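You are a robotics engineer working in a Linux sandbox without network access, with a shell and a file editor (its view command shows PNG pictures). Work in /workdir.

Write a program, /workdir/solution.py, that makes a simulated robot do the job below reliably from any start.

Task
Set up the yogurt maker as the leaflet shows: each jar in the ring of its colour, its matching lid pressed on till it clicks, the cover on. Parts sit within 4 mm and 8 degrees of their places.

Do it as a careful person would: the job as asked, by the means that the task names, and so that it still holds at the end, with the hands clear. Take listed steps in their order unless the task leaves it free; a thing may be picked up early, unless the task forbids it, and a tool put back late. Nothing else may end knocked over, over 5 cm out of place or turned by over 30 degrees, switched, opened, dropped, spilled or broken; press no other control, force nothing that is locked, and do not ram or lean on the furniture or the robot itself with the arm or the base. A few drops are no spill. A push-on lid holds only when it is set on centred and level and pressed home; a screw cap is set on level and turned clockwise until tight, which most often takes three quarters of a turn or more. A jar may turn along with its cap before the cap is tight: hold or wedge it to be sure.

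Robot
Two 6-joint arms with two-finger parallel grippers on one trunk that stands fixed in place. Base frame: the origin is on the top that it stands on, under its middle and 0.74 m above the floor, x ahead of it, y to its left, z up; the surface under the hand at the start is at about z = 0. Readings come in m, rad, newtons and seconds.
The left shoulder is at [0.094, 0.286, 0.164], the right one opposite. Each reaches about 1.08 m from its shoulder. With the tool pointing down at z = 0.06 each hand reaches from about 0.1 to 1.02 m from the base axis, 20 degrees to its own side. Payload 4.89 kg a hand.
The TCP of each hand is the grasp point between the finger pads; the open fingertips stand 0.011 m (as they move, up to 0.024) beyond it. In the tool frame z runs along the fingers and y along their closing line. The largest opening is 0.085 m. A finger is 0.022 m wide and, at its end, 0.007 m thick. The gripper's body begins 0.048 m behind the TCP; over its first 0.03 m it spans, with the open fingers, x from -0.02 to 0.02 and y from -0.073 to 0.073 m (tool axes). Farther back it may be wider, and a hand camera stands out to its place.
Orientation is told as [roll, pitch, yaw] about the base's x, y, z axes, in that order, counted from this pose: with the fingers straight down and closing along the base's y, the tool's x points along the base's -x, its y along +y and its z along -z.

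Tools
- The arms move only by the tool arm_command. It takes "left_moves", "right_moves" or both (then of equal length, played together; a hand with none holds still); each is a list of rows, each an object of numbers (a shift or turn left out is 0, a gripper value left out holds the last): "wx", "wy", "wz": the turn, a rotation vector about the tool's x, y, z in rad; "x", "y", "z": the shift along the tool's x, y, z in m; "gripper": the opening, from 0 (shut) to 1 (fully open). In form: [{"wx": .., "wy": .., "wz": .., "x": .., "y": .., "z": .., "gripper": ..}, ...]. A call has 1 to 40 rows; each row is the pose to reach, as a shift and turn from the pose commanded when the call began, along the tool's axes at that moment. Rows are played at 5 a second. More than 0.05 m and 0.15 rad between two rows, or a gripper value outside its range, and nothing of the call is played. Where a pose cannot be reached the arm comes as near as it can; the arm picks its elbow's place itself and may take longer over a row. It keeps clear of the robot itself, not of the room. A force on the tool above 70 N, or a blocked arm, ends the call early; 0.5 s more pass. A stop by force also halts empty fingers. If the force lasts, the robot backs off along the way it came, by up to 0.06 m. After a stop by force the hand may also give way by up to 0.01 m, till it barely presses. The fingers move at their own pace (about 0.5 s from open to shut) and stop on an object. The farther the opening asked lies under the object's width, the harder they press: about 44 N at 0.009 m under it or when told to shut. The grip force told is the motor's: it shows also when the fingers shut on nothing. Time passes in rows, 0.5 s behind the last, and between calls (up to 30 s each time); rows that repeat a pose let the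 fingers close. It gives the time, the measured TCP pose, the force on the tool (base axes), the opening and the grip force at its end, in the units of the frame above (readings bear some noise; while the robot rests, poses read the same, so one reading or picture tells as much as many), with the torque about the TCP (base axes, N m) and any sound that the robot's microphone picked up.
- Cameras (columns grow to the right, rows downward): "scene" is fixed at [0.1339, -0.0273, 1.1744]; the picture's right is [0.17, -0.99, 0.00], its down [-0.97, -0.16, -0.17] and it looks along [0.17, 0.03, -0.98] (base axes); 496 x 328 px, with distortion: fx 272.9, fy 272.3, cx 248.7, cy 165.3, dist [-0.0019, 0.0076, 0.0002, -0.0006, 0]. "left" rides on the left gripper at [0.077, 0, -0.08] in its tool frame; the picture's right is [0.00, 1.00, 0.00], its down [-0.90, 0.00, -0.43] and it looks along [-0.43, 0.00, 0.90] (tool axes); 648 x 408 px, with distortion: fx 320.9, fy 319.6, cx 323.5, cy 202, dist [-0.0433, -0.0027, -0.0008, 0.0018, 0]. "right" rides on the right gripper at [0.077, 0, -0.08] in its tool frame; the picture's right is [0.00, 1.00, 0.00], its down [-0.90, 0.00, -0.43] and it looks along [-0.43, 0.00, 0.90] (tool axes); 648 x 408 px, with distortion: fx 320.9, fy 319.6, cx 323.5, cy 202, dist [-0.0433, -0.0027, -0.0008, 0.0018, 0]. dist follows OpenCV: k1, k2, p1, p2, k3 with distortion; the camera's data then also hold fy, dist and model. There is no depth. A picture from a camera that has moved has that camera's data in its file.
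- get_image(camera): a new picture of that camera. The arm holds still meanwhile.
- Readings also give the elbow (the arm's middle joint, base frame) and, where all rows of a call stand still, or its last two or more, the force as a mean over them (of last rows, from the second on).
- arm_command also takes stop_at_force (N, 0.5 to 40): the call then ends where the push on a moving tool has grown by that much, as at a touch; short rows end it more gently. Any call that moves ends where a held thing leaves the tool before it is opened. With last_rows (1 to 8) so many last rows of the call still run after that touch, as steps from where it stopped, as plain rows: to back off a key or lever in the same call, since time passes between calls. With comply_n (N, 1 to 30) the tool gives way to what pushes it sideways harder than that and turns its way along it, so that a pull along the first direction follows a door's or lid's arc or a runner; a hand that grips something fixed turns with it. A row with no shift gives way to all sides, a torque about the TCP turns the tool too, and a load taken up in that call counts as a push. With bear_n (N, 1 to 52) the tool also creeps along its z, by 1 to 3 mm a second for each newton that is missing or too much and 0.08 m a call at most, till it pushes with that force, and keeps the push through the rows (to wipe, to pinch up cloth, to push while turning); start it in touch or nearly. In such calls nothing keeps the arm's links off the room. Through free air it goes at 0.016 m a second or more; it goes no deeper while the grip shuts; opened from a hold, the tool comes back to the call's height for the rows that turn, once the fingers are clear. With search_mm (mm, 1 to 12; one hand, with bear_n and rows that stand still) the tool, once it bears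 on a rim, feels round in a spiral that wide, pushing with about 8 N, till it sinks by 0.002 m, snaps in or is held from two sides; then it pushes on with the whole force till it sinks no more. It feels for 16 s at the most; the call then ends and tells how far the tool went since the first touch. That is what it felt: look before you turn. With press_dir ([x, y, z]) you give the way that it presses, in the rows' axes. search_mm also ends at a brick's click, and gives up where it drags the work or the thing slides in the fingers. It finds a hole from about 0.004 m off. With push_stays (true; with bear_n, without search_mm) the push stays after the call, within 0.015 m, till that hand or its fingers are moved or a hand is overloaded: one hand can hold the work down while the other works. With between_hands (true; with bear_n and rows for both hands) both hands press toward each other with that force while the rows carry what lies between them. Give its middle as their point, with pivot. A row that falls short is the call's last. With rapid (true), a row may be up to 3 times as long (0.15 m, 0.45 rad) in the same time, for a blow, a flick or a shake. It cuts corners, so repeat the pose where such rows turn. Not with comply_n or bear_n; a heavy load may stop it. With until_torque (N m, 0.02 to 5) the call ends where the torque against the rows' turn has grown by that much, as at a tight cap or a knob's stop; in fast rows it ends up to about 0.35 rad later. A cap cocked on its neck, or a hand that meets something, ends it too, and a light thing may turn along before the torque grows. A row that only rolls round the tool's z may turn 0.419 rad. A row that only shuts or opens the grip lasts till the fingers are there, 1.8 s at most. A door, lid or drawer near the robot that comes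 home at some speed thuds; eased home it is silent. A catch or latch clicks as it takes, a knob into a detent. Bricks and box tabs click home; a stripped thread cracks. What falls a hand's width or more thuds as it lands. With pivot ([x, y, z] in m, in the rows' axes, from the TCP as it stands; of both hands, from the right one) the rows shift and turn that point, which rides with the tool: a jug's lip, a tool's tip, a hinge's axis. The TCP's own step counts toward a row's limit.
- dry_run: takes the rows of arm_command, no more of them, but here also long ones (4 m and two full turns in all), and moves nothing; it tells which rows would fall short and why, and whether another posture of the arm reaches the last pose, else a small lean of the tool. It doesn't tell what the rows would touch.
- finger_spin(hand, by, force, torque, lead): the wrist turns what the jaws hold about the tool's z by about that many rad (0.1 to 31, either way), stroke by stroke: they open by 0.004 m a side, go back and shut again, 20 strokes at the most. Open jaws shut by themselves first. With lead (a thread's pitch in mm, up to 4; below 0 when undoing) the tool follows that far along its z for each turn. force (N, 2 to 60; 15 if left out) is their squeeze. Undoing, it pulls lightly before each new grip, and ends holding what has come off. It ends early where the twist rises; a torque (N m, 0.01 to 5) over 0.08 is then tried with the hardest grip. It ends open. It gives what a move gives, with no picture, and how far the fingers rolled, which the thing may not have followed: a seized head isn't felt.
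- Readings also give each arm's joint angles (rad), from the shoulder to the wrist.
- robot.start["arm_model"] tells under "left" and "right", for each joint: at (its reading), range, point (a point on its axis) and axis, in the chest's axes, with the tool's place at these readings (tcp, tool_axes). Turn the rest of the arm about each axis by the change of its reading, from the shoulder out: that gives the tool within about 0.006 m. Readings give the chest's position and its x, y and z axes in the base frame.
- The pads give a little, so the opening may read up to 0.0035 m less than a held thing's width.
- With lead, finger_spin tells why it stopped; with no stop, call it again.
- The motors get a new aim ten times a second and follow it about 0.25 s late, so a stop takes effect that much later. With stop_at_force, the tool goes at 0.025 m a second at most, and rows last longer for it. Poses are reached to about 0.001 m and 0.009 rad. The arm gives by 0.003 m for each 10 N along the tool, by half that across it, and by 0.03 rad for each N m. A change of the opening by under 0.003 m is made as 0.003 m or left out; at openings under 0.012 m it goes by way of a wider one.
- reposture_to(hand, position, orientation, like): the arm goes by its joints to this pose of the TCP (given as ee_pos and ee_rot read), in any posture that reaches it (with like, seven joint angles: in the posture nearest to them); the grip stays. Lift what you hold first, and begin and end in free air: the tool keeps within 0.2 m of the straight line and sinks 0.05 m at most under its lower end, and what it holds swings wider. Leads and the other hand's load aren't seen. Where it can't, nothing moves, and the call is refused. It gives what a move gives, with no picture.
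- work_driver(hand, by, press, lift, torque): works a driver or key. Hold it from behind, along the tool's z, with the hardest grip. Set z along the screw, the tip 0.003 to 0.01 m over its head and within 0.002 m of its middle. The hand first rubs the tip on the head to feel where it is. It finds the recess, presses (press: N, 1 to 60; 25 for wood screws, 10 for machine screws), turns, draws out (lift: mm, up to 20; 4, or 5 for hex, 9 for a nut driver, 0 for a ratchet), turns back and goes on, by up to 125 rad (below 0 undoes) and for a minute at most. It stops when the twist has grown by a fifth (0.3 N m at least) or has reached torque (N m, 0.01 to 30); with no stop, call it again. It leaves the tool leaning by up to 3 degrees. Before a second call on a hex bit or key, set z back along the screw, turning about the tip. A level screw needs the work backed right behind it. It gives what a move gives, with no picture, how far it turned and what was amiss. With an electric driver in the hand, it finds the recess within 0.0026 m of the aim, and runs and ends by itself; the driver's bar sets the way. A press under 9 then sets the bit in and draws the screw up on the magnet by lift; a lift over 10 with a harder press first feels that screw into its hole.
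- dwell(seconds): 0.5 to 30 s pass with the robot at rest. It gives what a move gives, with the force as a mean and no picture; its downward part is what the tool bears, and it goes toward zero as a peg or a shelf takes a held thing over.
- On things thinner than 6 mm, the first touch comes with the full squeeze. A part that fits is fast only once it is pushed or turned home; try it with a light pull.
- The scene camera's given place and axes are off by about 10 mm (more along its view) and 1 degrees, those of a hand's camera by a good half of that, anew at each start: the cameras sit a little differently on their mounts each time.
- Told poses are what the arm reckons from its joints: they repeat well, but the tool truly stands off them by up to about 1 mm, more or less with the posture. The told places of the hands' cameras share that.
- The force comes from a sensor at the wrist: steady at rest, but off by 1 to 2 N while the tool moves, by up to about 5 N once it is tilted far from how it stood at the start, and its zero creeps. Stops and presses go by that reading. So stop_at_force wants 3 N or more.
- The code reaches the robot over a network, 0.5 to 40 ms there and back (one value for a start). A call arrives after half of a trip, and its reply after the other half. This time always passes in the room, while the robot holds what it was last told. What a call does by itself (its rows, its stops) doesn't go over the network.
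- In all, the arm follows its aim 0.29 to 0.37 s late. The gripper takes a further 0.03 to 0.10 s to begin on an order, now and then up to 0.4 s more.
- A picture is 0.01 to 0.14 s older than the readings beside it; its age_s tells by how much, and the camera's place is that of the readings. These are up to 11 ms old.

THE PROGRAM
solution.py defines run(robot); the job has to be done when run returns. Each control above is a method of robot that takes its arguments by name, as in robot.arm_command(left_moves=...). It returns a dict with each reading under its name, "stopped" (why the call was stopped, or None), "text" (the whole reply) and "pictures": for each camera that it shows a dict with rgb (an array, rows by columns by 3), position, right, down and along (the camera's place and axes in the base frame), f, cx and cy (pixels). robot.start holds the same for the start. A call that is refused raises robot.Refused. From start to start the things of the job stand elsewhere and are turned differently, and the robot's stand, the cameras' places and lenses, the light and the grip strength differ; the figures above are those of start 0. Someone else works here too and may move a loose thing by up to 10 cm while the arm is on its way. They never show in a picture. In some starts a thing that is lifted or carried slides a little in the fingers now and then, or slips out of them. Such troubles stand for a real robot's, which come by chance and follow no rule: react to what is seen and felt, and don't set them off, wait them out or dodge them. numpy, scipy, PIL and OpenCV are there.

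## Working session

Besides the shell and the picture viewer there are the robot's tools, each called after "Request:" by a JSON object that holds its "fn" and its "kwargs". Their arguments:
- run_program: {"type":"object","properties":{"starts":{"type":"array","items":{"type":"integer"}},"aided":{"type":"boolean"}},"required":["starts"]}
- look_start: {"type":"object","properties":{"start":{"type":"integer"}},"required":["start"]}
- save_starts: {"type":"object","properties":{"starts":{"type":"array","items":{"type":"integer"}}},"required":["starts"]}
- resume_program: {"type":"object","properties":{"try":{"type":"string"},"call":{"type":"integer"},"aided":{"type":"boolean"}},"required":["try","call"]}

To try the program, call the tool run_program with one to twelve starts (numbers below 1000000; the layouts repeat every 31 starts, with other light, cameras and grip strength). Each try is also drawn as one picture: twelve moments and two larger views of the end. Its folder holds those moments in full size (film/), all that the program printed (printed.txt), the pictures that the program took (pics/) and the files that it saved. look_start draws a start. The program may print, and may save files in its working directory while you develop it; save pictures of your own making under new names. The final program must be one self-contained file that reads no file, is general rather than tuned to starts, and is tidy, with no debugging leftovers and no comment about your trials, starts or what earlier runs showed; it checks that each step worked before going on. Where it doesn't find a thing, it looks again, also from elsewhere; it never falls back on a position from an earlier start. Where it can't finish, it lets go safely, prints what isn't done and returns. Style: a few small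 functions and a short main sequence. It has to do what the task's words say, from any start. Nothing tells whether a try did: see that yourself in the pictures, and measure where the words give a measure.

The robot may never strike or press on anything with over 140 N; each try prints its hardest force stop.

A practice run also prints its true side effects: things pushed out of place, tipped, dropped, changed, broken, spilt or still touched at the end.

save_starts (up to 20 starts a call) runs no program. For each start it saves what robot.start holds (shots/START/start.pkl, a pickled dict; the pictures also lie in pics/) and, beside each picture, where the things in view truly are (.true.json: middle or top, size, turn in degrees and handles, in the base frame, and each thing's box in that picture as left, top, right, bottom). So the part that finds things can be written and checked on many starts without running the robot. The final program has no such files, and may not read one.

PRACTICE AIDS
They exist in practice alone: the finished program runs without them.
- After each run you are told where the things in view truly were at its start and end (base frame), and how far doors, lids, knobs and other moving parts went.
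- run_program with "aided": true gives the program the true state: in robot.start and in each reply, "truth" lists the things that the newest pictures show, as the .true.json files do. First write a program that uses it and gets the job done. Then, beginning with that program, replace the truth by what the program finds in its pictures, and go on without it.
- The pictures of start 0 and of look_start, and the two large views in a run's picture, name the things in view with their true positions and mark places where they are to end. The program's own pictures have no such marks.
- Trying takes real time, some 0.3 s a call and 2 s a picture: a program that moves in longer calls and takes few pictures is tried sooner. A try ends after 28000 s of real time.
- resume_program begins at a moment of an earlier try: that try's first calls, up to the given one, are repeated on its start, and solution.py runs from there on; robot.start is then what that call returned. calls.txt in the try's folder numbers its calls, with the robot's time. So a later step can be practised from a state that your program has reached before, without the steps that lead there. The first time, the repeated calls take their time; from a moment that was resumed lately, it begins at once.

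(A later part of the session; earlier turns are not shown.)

```bash
cd /workdir/runs; echo == 42 purple lid; awk '/!!!! purple lid: the arm could not/{n++; if(n==1){for(i=NR-12;i<NR;i++)print a[i]; print}} {a[NR]=$0}' 022_start42/log.txt | grep -v located | cut -c1-330; echo == 42 orange; grep -B9 "orange jar: it does not sit" 022_start42/log.txt | cut -c1-220; echo == 61 label; grep -B3 "find_label\|calibrate" 022_start61/log.txt | grep "find_label\|   calibrate" | cut -c1-200; echo == 61 slips;  grep -B5 "!!!! \(purple\|green\|red\) jar" 022_start61/log.txt | grep -v "located\|PIC" | cut -c1-150
```

```text
== 42 purple lid
750.6 l travel<approach<pick_up [ 0.1558 -0.3483  0.064  -2.354  -0.302 ] F [0.6, -0.3, 0.2] op 0.0704 
  PIC 78 pick_up<install<install_all<install_all<run
   measure (purple lid [ 0.15  -0.354  0.   ] 0.0) -> ([ 0.152  -0.3518 -0.    ] 0.0 0.9167)
   rimrise purple lid 0.001
   can_reach (left [ 0.1557 -0.3481  0.0253 -2.3562 -0.3   ]) -> True
752.0 l pick_up<install<install_all [ 0.1557 -0.3484  0.0643 -2.354  -0.302 ] F [0.8, -0.5, 0.1] op 0.0704 
754.4 l take<pick_up<install [ 0.1564 -0.3474  0.025  -2.361  -0.295 ] F [1.2, 0.1, 0.4] op 0.0704 
755.5 l settle<take<pick_up [ 0.1556 -0.3483  0.0251 -2.361  -0.295 ] F [1.2, -0.3, -0.1] op 0.0704 
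757.4 l grip<take<pick_up<install [ 0.1556 -0.3482  0.0252 -2.358  -0.3   ] F [1.7, 0.0, 0.4] op 0.0532 
758.3 l carry<carry<pick_up [ 0.1553 -0.3478  0.0438 -2.358  -0.3   ] F [1.0, -0.2, -0.4] op 0.0532 {'left hand out of reach, approached as far as the arm can': "row 1 (row 1: the arm would meet the robot's body; short by 0.006 m an"}
759.4 l grip<carry<carry<pick_up [ 0.1556 -0.3479  0.0435 -2.358  -0.3   ] F [1.2, -0.4, -0.2] op 0.0532 
!!!! purple lid: the arm could not carry it there
== 42 orange
423.0 l settle<insert<install [ 0.475  -0.0948  0.1046 -0.059   0.002 ] F [0.8, -0.3, -1.3] op 0.0516 
426.5 l feel_down<insert<install [ 0.4757 -0.0948  0.0714 -0.059   0.002 ] F [-0.5, -0.1, -1.7] op 0.0516 {'stopped in row 15 (left hand)': 'the force on the tool changed by as much as was asked; the commanded p', 'stopp
427.7 l grip<loosen<install<install_all [ 0.4757 -0.0948  0.0714 -0.059   0.002 ] F [-0.2, -0.5, 0.2] op 0.0636 
429.2 l withdraw<install<install_all [ 0.4755 -0.0944  0.1751 -0.059   0.002 ] F [-0.1, -0.6, -0.1] op 0.0636 
430.3 l grip<withdraw<install<install_all [ 0.4755 -0.0944  0.175  -0.059   0.002 ] F [0.1, -0.4, -0.1] op 0.0853 
  PIC 46 check_seated<install<install_all<install_all<run
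   measure (base [ 0.4124 -0.0907 -0.    ] 0.0) -> ([ 0.4124 -0.0904 -0.    ] 0.0 1.0)
   measure (carrier [ 0.4124 -0.0904  0.026 ] 1.2037) -> ([ 0.4129 -0.0909  0.026 ] 1.2041 0.6614)
   measure (orange jar [ 0.4758 -0.0942  0.026 ] 1.2043 0.0) -> ([ 0.4708 -0.0936  0.026 ] 1.2043 0.5833)
!!!! orange jar: it does not sit right
== 61 label
   calibrate (. base) -> ([0.4329 0.0328 0.    ] 0.9255)
   calibrate (. base) -> ([0.4328 0.0334 0.    ] 0.934)
   find_label (base) -> True
   find_label (base) -> True
   calibrate (. base) -> ([0.4328 0.0331 0.    ] 0.8511)
   find_label (base) -> False
== 61 slips
122.2 r carry<pick_up<install [0.183  0.3211 0.1312 1.969  0.    ] F [-0.3, 0.0, -2.3] op 0.0517 
123.3 r grip<carry<pick_up<install [0.183  0.3212 0.1312 1.969  0.    ] F [0.0, 0.1, -0.6] op 0.0851 {'heard': 'thud'}
124.4 r carry<pick_up<install [0.1833 0.3217 0.131  1.969  0.003 ] F [-0.2, -0.2, -0.7] op 0.0851 
125.5 r grip<carry<pick_up<install [0.1833 0.3219 0.1315 1.969  0.002 ] F [-0.2, 0.1, -0.1] op 0.0 
#### dropped purple jar 0.08583791018668391 0.1461277608168152
!!!! purple jar: it slipped out of the fingers
--
158.4 r set_right<install<install_all [ 0.1589  0.22    0.0331  0.002  -0.609 ] F [0.9, -1.7, -0.3] op 0.0633 
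159.5 r take<set_right<install [ 0.1589  0.2198  0.0293  0.002  -0.609 ] F [0.8, -1.5, -0.5] op 0.0633 
161.3 r grip<take<set_right<install [ 0.1588  0.2197  0.0296  0.007  -0.613 ] F [0.6, -1.6, -0.1] op 0.0511 
163.0 r carry<carry<set_down [ 0.1622  0.2203  0.0787  0.003  -0.25  ] F [-0.1, -0.5, -0.2] op 0.0 {'stopped in row 6 (right hand)': 'the held thing l
164.1 r grip<carry<carry<set_down [ 0.1625  0.2203  0.0787  0.002  -0.25  ] F [-0.1, -0.2, 0.0] op 0.0 
!!!! purple jar: it slipped out of the fingers
--
175.5 r pick_up<install<install_all [0.1866 0.27   0.1158 0.51   0.003 ] F [-0.6, 0.3, 0.0] op 0.0684 
180.0 r take<pick_up<install [ 0.1867  0.2704  0.029   0.51   -0.003 ] F [-0.6, 0.0, 0.2] op 0.0684 
181.8 r grip<take<pick_up<install [ 0.1867  0.2704  0.0293  0.51   -0.003 ] F [-0.1, 0.1, 0.2] op 0.0511 
183.3 r carry<carry<pick_up [ 0.1874  0.2699  0.1515  0.518  -0.004 ] F [-0.3, -0.3, -0.6] op 0.0 {'stopped in row 6 (right hand)': 'the held thing le
184.4 r grip<carry<carry<pick_up [ 0.1874  0.2699  0.1516  0.518  -0.004 ] F [0.0, -0.1, -0.8] op 0.0 
!!!! purple jar: it slipped out of the fingers
--
293.6 r carry<pick_up<install [0.3118 0.2798 0.1163 1.18   0.292 ] F [-0.8, -0.4, -2.9] op 0.0511 
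294.7 r grip<carry<pick_up<install [0.3118 0.2796 0.1163 1.18   0.293 ] F [-0.5, -0.1, -0.7] op 0.0851 
296.2 r carry<pick_up<install [0.3116 0.2801 0.1166 1.178  0.001 ] F [-0.8, 0.0, -0.3] op 0.0851 
297.3 r grip<carry<pick_up<install [ 0.3115  0.2803  0.1166  1.178  -0.002 ] F [-0.3, 0.0, -0.8] op 0.0 
#### dropped green jar 0.07129698515738159 0.2915205323443998
!!!! green jar: it slipped out of the fingers
--
355.3 r pick_up<install<install_all [ 0.2595  0.22    0.1158  1.173  -0.005 ] F [-0.4, -0.1, -0.6] op 0.0684 
359.2 r take<pick_up<install [0.2594 0.2194 0.0446 1.173  0.    ] F [0.0, 0.2, -0.4] op 0.0684 
360.9 r grip<take<pick_up<install [0.2594 0.2193 0.0448 1.178  0.002 ] F [-0.3, 0.2, -0.3] op 0.0517 
362.9 r carry<carry<pick_up [0.2586 0.2194 0.1702 1.178  0.    ] F [-0.3, -0.2, -0.2] op 0.0025 {'heard': 'thud', 'stopped in row 6 (right hand)': 'th
363.9 r grip<carry<carry<pick_up [0.2587 0.2195 0.17   1.178  0.    ] F [-0.1, -0.2, -0.3] op 0.0 
!!!! green jar: it slipped out of the fingers
--
375.1 r pick_up<install<install_all [0.2591 0.1389 0.1162 1.438  0.002 ] F [-0.4, -0.2, 0.1] op 0.068 
379.6 r take<pick_up<install [ 0.2599  0.14    0.0286  1.438  -0.007 ] F [-0.5, -0.1, -0.3] op 0.068 
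380.7 r settle<take<pick_up [0.2589 0.1389 0.0295 1.438  0.005 ] F [-0.3, 0.0, -0.8] op 0.068 
381.8 r settle<take<pick_up [0.258  0.1395 0.0283 1.438  0.002 ] F [-0.1, 0.2, -0.6] op 0.068 
383.5 r grip<take<pick_up<install [ 0.258   0.1395  0.0287  1.436  -0.005 ] F [-0.6, -0.2, 0.1] op 0.0553 
!!!! green jar: the fingers missed it
--
549.3 l carry<pick_up<install [ 0.021   0.1371  0.137  -1.181   0.103 ] F [-0.2, 0.1, -0.7] op 0.0 {'stopped in row 5 (left hand)': 'the held thing le
550.4 l grip<carry<pick_up<install [ 0.0209  0.1372  0.137  -1.181   0.103 ] F [-0.3, -0.1, -0.6] op 0.0851 
551.5 l carry<pick_up<install [ 0.0206  0.138   0.1369 -1.18    0.    ] F [-0.1, -0.2, -1.0] op 0.0851 
553.1 l grip<carry<pick_up<install [ 0.0207  0.138   0.1368 -1.18    0.    ] F [-0.3, -0.2, -1.3] op 0.0 
#### dropped red jar 0.09191523204082797 0.1011458976398747
!!!! red jar: it slipped out of the fingers
--
625.1 l settle<take<pick_up [0.3809 0.3409 0.0446 0.     0.002 ] F [0.5, -0.4, -0.4] op 0.068 
626.2 l settle<take<pick_up [ 0.38    0.3401  0.0456  0.     -0.003 ] F [0.1, -0.5, -0.4] op 0.068 
628.0 l grip<take<pick_up<install [0.3801 0.34   0.0458 0.     0.    ] F [-0.1, -0.3, -0.3] op 0.0511 
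629.5 l carry<carry<pick_up [ 0.3802  0.3413  0.1617  0.     -0.002 ] F [0.2, -0.3, -0.6] op 0.0 {'stopped in row 5 (left hand)': 'the held thing left
630.6 l grip<carry<carry<pick_up [0.3804 0.3413 0.1616 0.     0.    ] F [0.2, -0.5, -0.7] op 0.0 
!!!! red jar: it slipped out of the fingers
```

```bash
cd /workdir; ls; ls dev; wc -l dev/p*.py; cat dev/build.sh
```

```text
dev
pics
runs
shots
solution.py
start0
a.png
b.png
build.sh
c.png
chk.py
exp1.py
exp2.py
exp3.py
exp4_tail.py
geo.py
good_021.py
lib.py
m0.npy
m1.py
m2.py
mont.py
motion.py
old1
p0_head.py
p1_view.py
p2_things.py
p3_arm.py
p4_job.py
p9_debug.py
scene0.png
scene1.png
scene2.png
scene3.png
st1.py
st2.py
t.py
t1.py
t10.py
t11.py
t12.py
t13.py
t14.py
t15.py
t16.py
t17.py
t18.py
t2.py
t3.py
t4.py
t5.py
t6.py
t7.py
t8.py
t9.py
vis.py
xa_flip.py
xb_drop.py
xc_reach.py
xd_faults.py
   62 dev/p0_head.py
  212 dev/p1_view.py
  203 dev/p2_things.py
  157 dev/p3_arm.py
  492 dev/p4_job.py
   53 dev/p9_debug.py
 1179 total
#!/bin/bash
cd /workdir/dev
cat p0_head.py p1_view.py p2_things.py p3_arm.py p4_job.py > ../solution.py
[ "$1" = dev ] && cat p9_debug.py >> ../solution.py
cd /tmp && python3 -c "
import ast;ast.parse(open('/workdir/solution.py').read())" && wc -l /workdir/solution.py
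```

```bash
cd /workdir/dev; cat p0_head.py p1_view.py p2_things.py
```

```text
"""Sets up the yogurt maker: carrier into the base, each jar in its ring, each lid snapped on, cover on.

Lengths are in m, angles in rad, in the robot's base frame, whose z = 0 is the table top.
A pose of a hand is [x, y, z, yaw, lean]; a positive lean lifts the hand's camera.
"""
from contextlib import suppress
from functools import partial
from itertools import product

import cv2
import numpy as np
from scipy.optimize import linear_sum_assignment
from scipy.spatial.transform import Rotation

UP = np.array([0.0, 0.0, 1.0])
FULL_OPENING = 0.085
YAWS, LEANS = np.arange(16) * np.pi / 8, (0, 0.15, 0.3, 0.45, -0.15, -0.3, -0.45)  # how a hand may take a part

COLOURS = ["red", "purple", "yellow", "green", "orange"]  # the rings, anticlockwise from the base's label
FRUITS = {"red": "strawberry", "purple": "blueberry", "yellow": "lemon", "green": "kiwi", "orange": "peach"}
BASE_RADIUS, BASE_HEIGHT, BASE_FLOOR, BASE_LEDGE = 0.1076, 0.058, 0.026, 0.050
RING_SPREAD, RING_OUTER, RING_INNER, RING_HEIGHT = 0.063, 0.031, 0.027, 0.016
YOGURT = [(0.0235, 0.019), (0.0235, 0.052), (0.0213, 0.058)]  # radius and height of the edges of a jar's white filling


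class Trouble(Exception):
    """A step went wrong in a way that a fresh look and another attempt may mend."""


class BaseMoved(Trouble):
    pass


# ---------------------------------------------------------------- geometry

def wrap(angle):
    return (angle + np.pi) % (2 * np.pi) - np.pi


def heading(angle):
    return np.stack([np.cos(angle), np.sin(angle), np.zeros_like(angle)], -1)


def ramp(value, low, high):
    return np.clip((value - low) / (high - low), 0, 1)


def apart(a, b):
    return np.hypot(a[..., 0] - b[..., 0], a[..., 1] - b[..., 1])


def cost_of(choice):
    return choice[0]


def tool_axes(yaw, lean=0.0, roll=0.0):
    return Rotation.from_euler("xyz", [roll, lean, yaw]).as_matrix() @ np.diag([-1.0, 1.0, -1.0])


def tip_length(opening):
    return 0.024 - 0.013 * (opening / FULL_OPENING) ** 2.3


# ---------------------------------------------------------------- pictures

TABLE_COLOUR = np.array([130.0, 100.0, 74.0])
TINTS = {  # hue and its tolerance in degrees, least saturation, least chroma
    "red": (0, 13, 0.45, 25), "orange": (28, 12, 0.66, 55), "yellow": (51, 11, 0.55, 35),
    "green": (100, 25, 0.35, 15), "purple": (275, 35, 0.25, 12), "teal": (160, 45, 0.12, 8),
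    "strawberry": (4, 11, 0.5, 12), "peach": (22, 7, 0.62, 20), "lemon": (43, 12, 0.58, 12),
    "kiwi": (84, 33, 0.25, 8), "blueberry": (305, 50, 0.16, 6)}


class Camera:
    """What is learnt of a hand's camera: its shift and turn on the mount, and its white balance."""

    def __init__(self):
        self.mount, self.gain = np.zeros(6), np.ones(3)

    def balance(self, views):
        samples = [view.read(view.picture["rgb"], view.project(TABLE[110:320:2, 100:650:2])) for view in views]
        self.gain = TABLE_COLOUR / np.median(np.vstack([colours[seen] for colours, seen in samples]), 0)

    def calibrate(self, views, base):
        """Finds the mount that puts the base's rim at one place in all views; returns that place and the quality."""
        def model(view, trial):
            self.mount = trial[2:]
            return base.outlines(view, np.r_[trial[:2], 0], 0)
        values, quality = fit(views, model, [*base.foot[:2], *np.zeros(6)], [0.02] * 2 + [0.005] * 3 + [0.012] * 3,
                              (20, 14, 10, 5, 2.5, 2.5))
        self.mount = values[2:]
        return np.r_[values[:2], 0], quality


class View:
    """One picture of a hand's camera."""

    def __init__(self, camera, picture, point, axes, opening):
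        self.camera, self.picture, self.cues = camera, picture, {}
        half, tip = opening / 2 - 0.001, tip_length(opening) + 0.002
        corners = np.array([(x, y, z) for x in (-0.013, 0.013) for y, z in (
            (half, tip), (half + 0.011, tip), (half + 0.018, -0.02), (half + 0.04, -0.045), (half, -0.04))])
        self.fingers = [point + (corners * [1, side, 1]) @ axes.T for side in (1, -1)]

    @property
    def axes(self):
        told = np.array([self.picture[key] for key in ("right", "down", "along")]).T
        return told @ Rotation.from_rotvec(self.camera.mount[3:]).as_matrix()

    @property
    def eye(self):
        return self.picture["position"] + self.axes @ self.camera.mount[:3]

    @property
    def rgb(self):
        return (self.picture["rgb"] * self.camera.gain).astype(np.float32)

    def project(self, points):
        p = self.picture
        local = (points - self.eye) @ self.axes
        x, y = np.moveaxis(local[..., :2] / np.maximum(local[..., 2:], 1e-3), -1, 0)
        k1, k2, p1, p2, _ = p["dist"]
        r = np.minimum(x * x + y * y, 3)
        bulge = 1 + k1 * r + k2 * r * r
        return np.stack([p["f"] * (x * bulge + 2 * p1 * x * y + p2 * (r + 2 * x * x)) + p["cx"],
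                         p["fy"] * (y * bulge + p1 * (r + 2 * y * y) + 2 * p2 * x * y) + p["cy"]], -1)

    def read(self, image, pixels):
        """The image's values at a 2-D array of pixels, and which of them are in sight."""
        pixels = pixels.astype(np.float32)
        free = np.pad(np.ones(np.subtract(image.shape[:2], 4), np.uint8), 2)
        for corners in self.fingers:
            cv2.fillConvexPoly(free, cv2.convexHull(self.project(corners).astype(np.int32)), 0)
        return cv2.remap(image, pixels, None, cv2.INTER_LINEAR), cv2.remap(free, pixels, None, cv2.INTER_NEAREST) > 0

    def cue(self, name):
        """How much each pixel looks "white", "cool" (unlike the wooden table) or like a tint."""
        if name not in self.cues:
            rgb = cv2.GaussianBlur(self.rgb, (0, 0), 0.6)
            if name == "white":
                self.cues[name] = rgb.min(2) / 255
            elif name == "cool":
                self.cues[name] = 2 * (rgb[..., 1] - rgb[..., 0]) / (rgb[..., 1] + rgb[..., 0] + 20)
            else:
                hue, saturation, value = cv2.split(cv2.cvtColor(rgb, cv2.COLOR_RGB2HSV))
                middle, tolerance, least, chroma = TINTS[name]
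                off = np.abs((hue - middle + 180) % 360 - 180)
                self.cues[name] = (ramp(off, 1.2 * tolerance, 0.8 * tolerance) * ramp(saturation, least - 0.06, least + 0.06)
                                   * ramp(saturation * value, 0.6 * chroma, 1.4 * chroma))
        return self.cues[name]


# ---------------------------------------------------------------- finding things roughly

CELL = 0.002
TABLE = np.stack(np.meshgrid(np.arange(-0.12, 0.68, CELL), np.arange(-0.74, 0.78, CELL), [0.0], indexing="ij"), -1)[:, :, 0]


def from_above(view, cue, z):
    return view.read(view.cue(cue), view.project(TABLE + z * UP))


def offsets(radius):
    steps = np.arange(-round(radius / CELL), round(radius / CELL) + 1) * CELL
    x, y = np.meshgrid(steps, steps, indexing="ij")
    return x, y, np.hypot(x, y) + 1e-9


def correlate(image, kernel):
    return cv2.filter2D(image.astype(np.float32), -1, kernel.astype(np.float32), borderType=cv2.BORDER_CONSTANT)


def patch_votes(view, tint, z, inner, outer):
    """For each table cell, how well a disc or ring of this tint fits there, from 0 to 1."""
    flat, seen = from_above(view, tint, z)
    r = offsets(outer + 0.02)[2]
    body = (r >= inner) & (r <= outer)
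    around = (r > outer + 0.008) & (r < outer + 0.02) | (r < inner - 0.008)
    return correlate(flat * seen, body / body.sum() - around / around.sum())


def rim_votes(view, cue, z, radius):
    """For each table cell, along how much of a circle round it the cue falls off outwards, up to 1."""
    flat, seen = from_above(view, cue, z)
    slope_x, slope_y = np.gradient(cv2.GaussianBlur(flat, (0, 0), 0.8))
    weight = cv2.erode(seen.astype(np.uint8), np.ones((5, 5))) / (np.hypot(slope_x, slope_y) + 0.012)
    x, y, r = offsets(radius + 0.004)
    band = np.exp(-((r - radius) / 0.0015) ** 2)
    band /= -band.sum() * r
    return correlate(slope_x * weight, band * x) + correlate(slope_y * weight, band * y)


def peak(votes):
    cell = np.unravel_index(votes.argmax(), votes.shape)
    return TABLE[cell].copy(), votes[cell]


def ring_centres(hub, front):
    return hub + RING_SPREAD * heading(front + np.arange(5) * 2 * np.pi / 5)


def wall(views, cue, foot, radius, heights, angles):
    """The cue on an upright cylinder's wall for each angle, from the views that face it, and its weight."""
    out = heading(angles)
    points = foot + radius * out + heights[:, None, None] * UP
    total, weights = 0, 0
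    for view in views:
        sight = view.eye - points
        distance = np.linalg.norm(sight, axis=2)
        values, seen = view.read(view.cue(cue), view.project(points))
        weight = seen * np.maximum(np.sum(sight * out, 2) / distance - 0.15, 0) / distance ** 2
        total, weights = total + (weight * values).mean(0), weights + weight.mean(0)
    return total / (weights + 1e-6), weights


# ---------------------------------------------------------------- measuring things finely

def outline(view, foot, profile, cue, count=72):
    """The silhouette of an upright round body: points, outward normals and the cue that falls off there.

    profile lists the radius and height of its edges; those of a hole have negative radii.
    """
    out = heading(np.arange(count) * 2 * np.pi / count)
    profile, eye = np.array(profile), view.eye - foot
    outermost = profile[np.argmax((profile[:, :1] - out @ eye) / (eye[2] - profile[:, 1:]), 0)]
    return foot + outermost[:, :1] * out + outermost[:, 1:] * UP, out, cue


def edges(view, points, out, cue, reach):
    """Searches across a contour for where the cue falls off: pixels, their normals, which were found, which in sight.

    Glare shifts the border of a tint, so the last, short search goes by the change of colour itself.
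    """
    pixels = view.project(points)
    along = view.project(points + 1e-3 * np.cross(UP, out)) - pixels
    normal = along[:, ::-1] * [1, -1] / (np.linalg.norm(along, axis=1, keepdims=True) + 1e-9)
    normal *= np.sign(np.sum(normal * (view.project(points + 1e-3 * out) - pixels), 1, keepdims=True))
    steps = np.arange(-reach - 1.5, reach + 1.6, 0.25)
    across = pixels[:, None] + steps[:, None] * normal[:, None]
    values, seen = view.read(view.cue(cue), across)
    if cue in TINTS and reach < 3:
        colours = cv2.GaussianBlur(np.sqrt(view.read(view.rgb, across)[0]), (9, 1), 2.0)
        fall = np.linalg.norm(colours[:, :-8] - colours[:, 8:], axis=2) / 20 * (values.max(1, keepdims=True) > 0.05)
    else:
        values = cv2.GaussianBlur(values, (9, 1), 2.0)
        fall = values[:, :-8] - values[:, 8:]
    best = fall.argmax(1)
    found = seen.all(1) & (best > 0) & (best < fall.shape[1] - 1) & (fall.max(1) > 0.02)
    return pixels + steps[4:-4][best, None] * normal, normal, found, seen.all(1)


def fit(views, model, guess, leeway, reaches=(12, 6, 4, 2.5)):
    """Fits model(view, values), a list of outlines, to the views' edges, searching less far each time.

    Returns the values and the share of the visible contour that lies on an edge.
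    """
    guess, leeway = np.array(guess, float), np.array(leeway)
    values = guess

    def misses(trial):
        return np.concatenate([np.sum((view.project(part[0]) - pixels) * normal, 1)[found]
                               for view, parts in zip(views, marks)
                               for part, (pixels, normal, found, _) in zip(model(view, trial), parts)])

    for reach in reaches:
        marks = [[edges(view, *part, reach) for part in model(view, values)] for view in views]
        for _ in range(4):
            miss = misses(values)
            slopes = np.array([misses(values + step) - miss for step in np.diag(leeway * 1e-5)]) * 1e5
            weighted = slopes / (1 + (4 * miss / reach) ** 2)
            values = values - leeway * np.linalg.solve(weighted @ slopes.T + np.eye(len(guess)),
                                                       weighted @ miss + (values - guess) / leeway)
    visible = sum(mark[3].sum() for parts in marks for mark in parts)
    return values, np.sum(np.abs(misses(values)) < 1.5) / max(visible, 30)


# ---------------------------------------------------------------- the parts

class Part:
    """A part, known by foot (the middle of its underside; None while it is not found) and the way that it faces.

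    width and grip_height tell how it is held, lead how far it sinks into its seat and seat_z where that is.
    A part with a sag cannot be measured in the hand, and may have slid down in it by that much.
    """
    radius = height = width = grip_height = lead = seat_z = sag = 0.0

    def __init__(self, colour=""):
        self.name = f"{colour} {type(self).__name__.lower()}".strip()
        self.colour, self.foot, self.front = colour, None, 0.0
        self.placed = self.fallen = False
        self.failed_grasps = []

    def posts(self):
        """Upright tubes (x, y, inner radius, outer radius, top) that enclose the part."""
        return [(*self.foot[:2], 0, self.radius, self.foot[2] + self.height)]

    def grudge(self, arm, pose):
        """The extra cost of a grasp that is like one that has failed."""
        return sum(0.2 / (0.02 + np.sum((wrap(pose - failed) / [0.02, 0.02, 0.01, 0.5, 0.2]) ** 2))
                   for failed_arm, failed in self.failed_grasps if failed_arm is arm)

    def grips(self):
        """How a hand can take the part: its yaw and height, and the width that it then holds."""
        return [(yaw, self.grip_height, self.width) for yaw in YAWS]

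    def looks_fallen(self, view):
        return self.fallen

    def strokes(self, turn):
        """Pairs of hand poses (ahead of the foot, height, lean) that tip the fallen part right side up."""
        return []

    def measure(self, view, foot, front, z_leeway=1e-6):
        """The foot and front that fit the view best near the given ones, and how well, from 0 to 1."""
        values, quality = fit([view], lambda view, trial: self.outlines(view, trial[:3], trial[3]),
                              [*foot, front], [0.005, 0.005, z_leeway, 0.1])
        return values[:3], values[3], quality


class Base(Part):
    radius, height = BASE_RADIUS, BASE_HEIGHT

    def posts(self):
        return [(*self.foot[:2], 0.098, self.radius, self.height), (*self.foot[:2], 0, 0.098, BASE_FLOOR)]

    def outlines(self, view, foot, front):
        return [outline(view, foot, [(self.radius, self.height)], "white", 120)]

    def find(self, views):
        votes = sum(cv2.dilate(np.max([rim_votes(view, "white", self.height + error, self.radius)
                                       for error in (-0.016, 0, 0.016)], 0), np.ones((7, 7))) for view in views)
        foot, score = peak(cv2.GaussianBlur(votes, (0, 0), 2))
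        self.foot = foot if score > 0.6 else None

    def find_label(self, views):
        """Sets front to the middle of the label on the wall; tells whether the whole label was seen."""
        angles = np.radians(np.arange(0, 360, 0.5))
        green, weights = wall(views, "cool", self.foot, self.radius, np.linspace(0.025, 0.042, 12), angles)
        seen = weights > 0.01
        off = np.degrees(np.abs(wrap(angles - angles[:, None])))
        match = (off < 23.7) @ (seen * ramp(green - np.median(green), 0.04, 0.15) - 0.4)
        best = match.argmax()
        self.front = angles[best]
        return match[best] > 25 and seen[off[best] < 28].all()


class Carrier(Part):
    radius, height, width, grip_height, lead, seat_z = 0.094, 0.078, 0.024, 0.078, 0.016, BASE_FLOOR

    def posts(self):
        rings = [(x, y, 0, RING_OUTER, z + RING_HEIGHT) for x, y, z in ring_centres(self.foot, self.front)]
        return rings + [(*self.foot[:2], 0, 0.014, self.foot[2] + self.height)]

    def outlines(self, view, foot, front):
        return [outline(view, centre, [(radius, 0), (radius, RING_HEIGHT)], colour, 48)
                for centre, colour in zip(ring_centres(foot, front), COLOURS) for radius in (RING_OUTER, -RING_INNER)]

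    def spot(self, views, z=0.0):
        """The likeliest foot and front in these views, with a score up to 1."""
        rings = [np.max([patch_votes(view, colour, z + RING_HEIGHT / 2, 0.026, 0.032) for view in views], 0)
                 for colour in COLOURS]
        spots = []
        for front in np.radians(np.arange(0, 360, 3)):
            shifts = np.round(ring_centres(0, front)[:, :2] / CELL).astype(int)
            foot, score = peak(sum(np.roll(ring, -shift, (0, 1)) for ring, shift in zip(rings, shifts)))
            spots.append((foot + z * UP, front, score / 3.5))
        return max(spots, key=lambda spot: spot[2])


class Jar(Part):
    """A fallen jar lies on its side: foot is the point under its middle and front the way that its mouth points."""
    radius, height, width, grip_height, lead, seat_z, sag = 0.026, 0.066, 0.052, 0.045, 0.016, BASE_FLOOR, 0.008

    def posts(self):
        if not self.fallen:
            return super().posts()
        return [(*(self.foot + along * heading(self.front))[:2], 0, 0.03, self.width) for along in (-0.016, 0.016)]

    def grips(self):
        if not self.fallen:
            return super().grips()
        return [(self.front + k * np.pi / 2, 0.029, (self.width, self.height)[k % 2]) for k in range(4)]

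    def strokes(self, turn):
        way = round(np.cos(turn))
        return [((0.011 * way, 0.029, 0.175 + 0.785 * way), (-0.003 * way, 0.044, 0.175 - 0.785 * way))] if way else []

    def outlines(self, view, foot, front):
        if not self.fallen:
            return [outline(view, foot, YOGURT, "white")]
        axis, middle = heading(front), foot + self.radius * UP
        side = np.cross(view.eye - middle, axis)
        side /= np.linalg.norm(side)
        turn = np.linspace(-0.9, 0.9, 20)[:, None]
        arch = middle + 0.0235 * (np.sin(turn) * side + np.cos(turn) * np.cross(axis, side))
        flank = middle + np.linspace(-0.012, 0.018, 20)[:, None] * axis
        contours = [(arch - 0.015 * axis, -axis), (flank + 0.0235 * side, side), (flank - 0.0235 * side, -side)]
        return [(points, np.tile(out, (20, 1)), "white") for points, out in contours]

    def spot_lying(self, views):
        """The likeliest foot and front for the jar on its side: a band of fruit beside a white body."""
        x, y, _ = offsets(0.05)
        spots = []
        for view in views:
            fruit, seen = from_above(view, FRUITS[self.colour], 0.04)
            white = ramp(from_above(view, "white", 0.04)[0], 0.4, 0.55) * seen
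            fruit = fruit * seen
            for front in np.radians(np.arange(0, 360, 10)):
                along, across = x * np.cos(front) + y * np.sin(front), np.abs(y * np.cos(front) - x * np.sin(front))
                bottom = (np.abs(along + 0.023) < 0.006) & (across < 0.018)
                body = ((np.abs(along + 0.009) < 0.004) | (np.abs(along - 0.016) < 0.005)) & (across < 0.018)
                around = (np.abs(along) < 0.04) & (across < 0.038) & ((across > 0.029) | (along > 0.034))
                votes = np.minimum(correlate(fruit, bottom / bottom.sum()), correlate(white, body / body.sum()))
                foot, score = peak(votes - correlate(np.maximum(white, fruit), around / around.sum()))
                spots.append((foot, front, score))
        return max(spots, key=lambda spot: spot[2])


class Lid(Part):
    """A fallen lid lies upside down."""
    radius, height, width, grip_height, lead, seat_z = 0.027, 0.014, 0.054, 0.022, 0.011, 0.082

    def outlines(self, view, foot, front):
        return [outline(view, foot, [(self.radius, 0), (self.radius, 0.012)], self.colour)]

    def looks_fallen(self, view):
        """Whether the hollow side shows: then the rim stands out brightly against the shade within."""
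        radii = np.arange(0.017, 0.0266, 0.0005)[:, None, None]
        points = self.foot + self.height * UP + radii * heading(np.radians(np.arange(0, 360, 5)))
        brightness = view.read(np.log(cv2.GaussianBlur(view.rgb.sum(2), (0, 0), 0.7) + 10), view.project(points))[0]
        return np.median((brightness[5:] - brightness[:-5]).max(0)) > 0.18

    def strokes(self, turn):
        return [((0.008, 0.022, 0.96), (-0.015, 0.035, -0.57)), ((0.017, 0.029, 0.96), (-0.002, 0.0245, -0.61))]

    def spot(self, views, z=0.0):
        foot, score = peak(np.max([patch_votes(view, self.colour, z + 0.007, 0, self.radius) for view in views], 0))
        return foot + z * UP, 0.0, score


class Cover(Part):
    radius, height, width, grip_height, lead, seat_z = 0.1027, 0.085, 0.0316, 0.092, 0.009, BASE_LEDGE

    def posts(self):
        x, y, z = self.foot
        return [(x, y, 0, self.radius, z + 0.052), (x, y, 0, 0.09, z + 0.064), (x, y, 0, 0.016, z + self.height)]

    def outlines(self, view, foot, front):
        return [outline(view, foot, [(radius, 0), (radius, high)], "cool") for radius, high in
                ((self.radius, 0.01), (-0.1005, 0.01), (0.1015, 0.0485))]

    def spot(self, views, z=0.0):
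        knob = np.max([patch_votes(view, "teal", z + 0.076, 0, self.width / 2) for view in views], 0)
        band = np.max([rim_votes(view, "cool", z + 0.006, self.radius + 0.001) for view in views], 0)
        foot, score = peak(knob + band)
        return foot + z * UP, 0.0, score / 1.5


def fruit_shown(views, foot):
    """For each colour, how much of its fruit shows on the wall of a jar that stands at foot."""
    angles = np.radians(np.arange(0, 360, 5))
    shown = {colour: wall(views, fruit, foot, Jar.radius, np.linspace(0.008, 0.042, 16), angles)
             for colour, fruit in FRUITS.items()}
    return {colour: tint @ weights / (weights.sum() + 1) for colour, (tint, weights) in shown.items()}


def standing_jars(views, free):
    """The feet of the jars that stand on free table cells, known by the white disc of their yogurt."""
    disc, (radius, z) = offsets(0.016)[2] < 0.016, YOGURT[-1]
    votes = free * np.max([rim_votes(view, "white", z, radius)
                           * correlate(ramp(from_above(view, "white", z)[0], 0.3, 0.42), disc / disc.sum())
                           for view in views], 0)
    feet = []
    while votes.max() > 0.67:
        feet.append(peak(votes)[0])
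        votes[apart(TABLE, feet[-1]) < 0.045] = 0
    return feet
```

```bash
cd /workdir/dev; cat p3_arm.py
```

```text
# ---------------------------------------------------------------- the arms

UPPER_ARM, FOREARM, SIDE_STEP, WRIST_LINK, HAND_LENGTH, SHOULDER_Z = 0.425, 0.392, 0.134, 0.1, 0.242, 0.164
CAMERA_IN_HAND, LOOKING_DOWN = np.array([0.077, 0, -0.08]), 0.44
CLEAR_Z = 0.125  # whatever is above this height passes over all the parts


def pose_at(point, yaw, lean=0.0):
    return np.array([*point, wrap(yaw), lean], float)


def raised(pose, z):
    return np.r_[pose[:2], z, pose[3:]]


def clearance(pose, opening, posts, back):
    """The least gap from the hand, as a set of balls, to the posts and to the leaflet that leans away from x = back."""
    tip, half = tip_length(opening), opening / 2
    finger = [(0.007, half + 0.004, tip - 0.004, 0.005), (-0.007, half + 0.004, tip - 0.004, 0.005),
              (0, half + 0.006, tip - 0.025, 0.012), (0, half + 0.012, -0.03, 0.016), (0, 0.055, -0.066, 0.02)]
    body = [(0, 0, -0.085, 0.037), (0, 0, -0.15, 0.045), (0, 0, -0.23, 0.06), (0.08, 0, -0.092, 0.033)]
    balls = np.array(finger + [(x, -y, z, r) for x, y, z, r in finger] + body)
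    centres = pose[:3] + balls[:, :3] @ tool_axes(*pose[3:]).T
    distance = apart(centres, posts[:, None])
    beside = np.maximum(np.maximum(distance - posts[:, 3:4], posts[:, 2:3] - distance), 0)
    gaps = np.hypot(beside, np.maximum(centres[:, 2] - posts[:, 4:5], 0)).min(0)
    return (np.minimum(gaps, 0.8 * (back + 0.7 * centres[:, 2] - centres[:, 0])) - balls[:, 3]).min()


class Arm:
    def __init__(self, robot, name):
        self.robot, self.name, self.camera = robot, name, Camera()
        self.side = 1 if name == "left" else -1
        self.foot = np.array([*robot.start["arm_model"][name]["point"][0][:2], 0.0])
        self.parked, self.heard, self.load = False, "", None
        self.read(robot.start)

    def read(self, reply):
        roll, lean, yaw = reply[self.name + "_ee_rot"]
        self.point, self.axes = np.array(reply[self.name + "_ee_pos"]), tool_axes(yaw, lean, roll)
        self.pose, self.opening = pose_at(self.point, yaw, lean), reply[self.name + "_opening"]
        self.heard += str(reply.get("heard", ""))

    def look(self):
        picture = self.robot.get_image(camera=self.name)["pictures"][self.name]
        return View(self.camera, picture, self.point, self.axes, self.opening)

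    def to_polar(self, pose):
        """The pose as the arm has it: pan of the shoulder, reach of the wrist, z, twist of the wrist, lean."""
        wrist = pose[:3] - HAND_LENGTH * tool_axes(*pose[3:])[:, 2] - self.foot
        reach = np.sqrt(max(wrist[0] ** 2 + wrist[1] ** 2 - SIDE_STEP ** 2, 1e-6))
        pan = np.arctan2(wrist[1], wrist[0]) + self.side * np.arctan2(SIDE_STEP, reach)
        return np.array([pan, reach, pose[2], wrap(pose[3] - pan), pose[4]])

    def from_polar(self, pan, reach, z, twist, lean):
        wrist = self.foot + reach * heading(pan) + SIDE_STEP * heading(pan - self.side * np.pi / 2)
        return raised(pose_at(wrist + HAND_LENGTH * tool_axes(pan + twist, lean)[:, 2], pan + twist, lean), z)

    def ease(self, pose):
        """How far the pose is, roughly in m, from the limits of the arm; below 0 it is beyond them."""
        pan, reach, z, twist, _ = self.to_polar(pose)
        tool = tool_axes(*pose[3:])[:, 2]
        link = np.array([-tool[2], tool @ heading(pan)])
        out, up = [reach, z - HAND_LENGTH * tool[2] - SHOULDER_Z] - WRIST_LINK * link / np.linalg.norm(link)
        span = np.hypot(out, up)
        bend = np.arccos(np.clip((UPPER_ARM ** 2 + span ** 2 - FOREARM ** 2) / (2 * UPPER_ARM * span), -1, 1))
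        elbow = self.foot + UPPER_ARM * np.sin(np.arctan2(out, up) - bend) * heading(pan)
        wrist, aside = self.foot + out * heading(pan), SIDE_STEP * heading(pan - self.side * np.pi / 2)
        from_pole = np.linalg.norm([elbow + aside, wrist + aside, wrist], axis=1) - [0.07, 0.06, 0.08]
        return min(0.4 * (reach - 0.17), span - 0.16, UPPER_ARM + FOREARM - 0.005 - span, up + 0.02,
                   0.68 - abs(elbow[1]), 0.1 * (2.9 - abs(twist)), *from_pole)

    def between(self, start, goal, t):
        """A pose on the way, which is straight where the arm's own foot allows and never overwinds the wrist."""
        if apart(start, goal) < 0.05 and abs(wrap(goal[3] - start[3])) < 0.2:
            return start + t * wrap(goal - start)
        a, b = self.to_polar(start), self.to_polar(goal)
        x, y, _ = (1 - t) * a[1] * heading(a[0]) + t * b[1] * heading(b[0])
        return self.from_polar(np.arctan2(y, x), max(np.hypot(x, y), min(a[1], b[1], 0.3)), *(a + t * (b - a))[2:])

    def path(self, goals, step, turn):
        """Poses through the goals, no more than this step and turn apart."""
        poses, shares = [self.pose], np.linspace(0, 1, 25)
        for goal in goals:
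            start = poses[-1]
            change = np.diff([self.between(start, goal, t) for t in shares], axis=0)
            effort = np.r_[0, np.cumsum(np.maximum(np.linalg.norm(change[:, :3], axis=1) / step,
                                                   np.linalg.norm(wrap(change[:, 3:]), axis=1) / turn))]
            marks = np.linspace(0, effort[-1], int(effort[-1]) + 2)[1:-1]
            poses += [self.between(start, goal, t) for t in np.interp(marks, effort, shares)] + [goal]
        return poses[1:]

    def rows(self, poses, **gripper):
        rows = [np.r_[(pose[:3] - self.point) @ self.axes,
                      Rotation.from_matrix(self.axes.T @ tool_axes(*pose[3:])).as_rotvec()] for pose in poses]
        return {self.name + "_moves": [dict(zip(("x", "y", "z", "wx", "wy", "wz"), row.tolist()), **gripper) for row in rows]}

    def play(self, poses, opening=None, **options):
        """Goes through the poses, less than half a turn in each call; tells whether nothing stopped the arm."""
        gripper = {} if opening is None else {"gripper": float(np.clip(opening / FULL_OPENING, 0, 1))}
        while poses:
            turned = np.cumsum(np.abs(wrap(np.diff([self.pose[3]] + [pose[3] for pose in poses[:40]]))))
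            count = max(1, np.sum(turned < 2.6))
            reply = self.robot.arm_command(**self.rows(poses[:count], **gripper), **options)
            self.read(reply)
            short = any("out of reach" in key for key in reply) and np.linalg.norm(self.point - poses[count - 1][:3]) > 0.005
            if reply["stopped"] or short:
                return False
            poses = poses[count:]
        return True

    def move(self, *goals, opening=None, step=0.035, **options):
        return self.play(self.path(goals, step, 0.11) + [goals[-1]], opening, **options)

    def travel(self, goal, opening=FULL_OPENING):
        """Goes quickly, with an empty hand, over the parts to the goal."""
        low = CLEAR_Z + 0.035
        if self.point[2] < low - 0.01:
            self.move(raised(self.pose, low))
        goals = [goal] if goal[2] >= low else [raised(goal, low)] * 2
        arrived = self.play(self.path(goals, 0.08, 0.28) + goals[-1:], opening, rapid=True)
        return arrived and (goal[2] >= low or self.move(goal))

    def settle(self, goal):
        for _ in range(2):
            if np.linalg.norm(self.point - goal[:3]) > 0.0005:
                self.move(goal)

    def feel_down(self, z, force=6):
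        """Sinks slowly towards this height; tells whether it touched something on the way."""
        return not self.move(raised(self.pose, z), step=0.003, stop_at_force=force)

    def press(self, force, rows=3, **options):
        self.play([self.pose] * rows, bear_n=force, press_dir=(-UP @ self.axes).tolist(), **options)

    def grip(self, opening):
        self.play([self.pose] * 2, opening)

    def holds(self, width):
        return width - 0.005 < self.opening < width + 0.003

    def can_reach(self, *goals):
        return not any("fall short" in key for key in self.robot.dry_run(**self.rows(self.path(goals, 0.05, 0.3)[-40:])))

    def park(self):
        """Stands the arm up and turns it away, so that the other has the whole table."""
        if not self.parked:
            self.travel(self.from_polar(0, 0.2, 0.62, 0, 0))
            self.parked = self.travel(self.from_polar(-self.side * 1.85, 0.2, 0.62, 0, 0))

    def wake(self):
        if self.parked:
            self.parked = False
            self.travel(self.from_polar(0, 0.2, 0.62, 0, 0))
            self.travel(self.from_polar(-self.side * 0.2, 0.33, 0.38, 0, 0))
```

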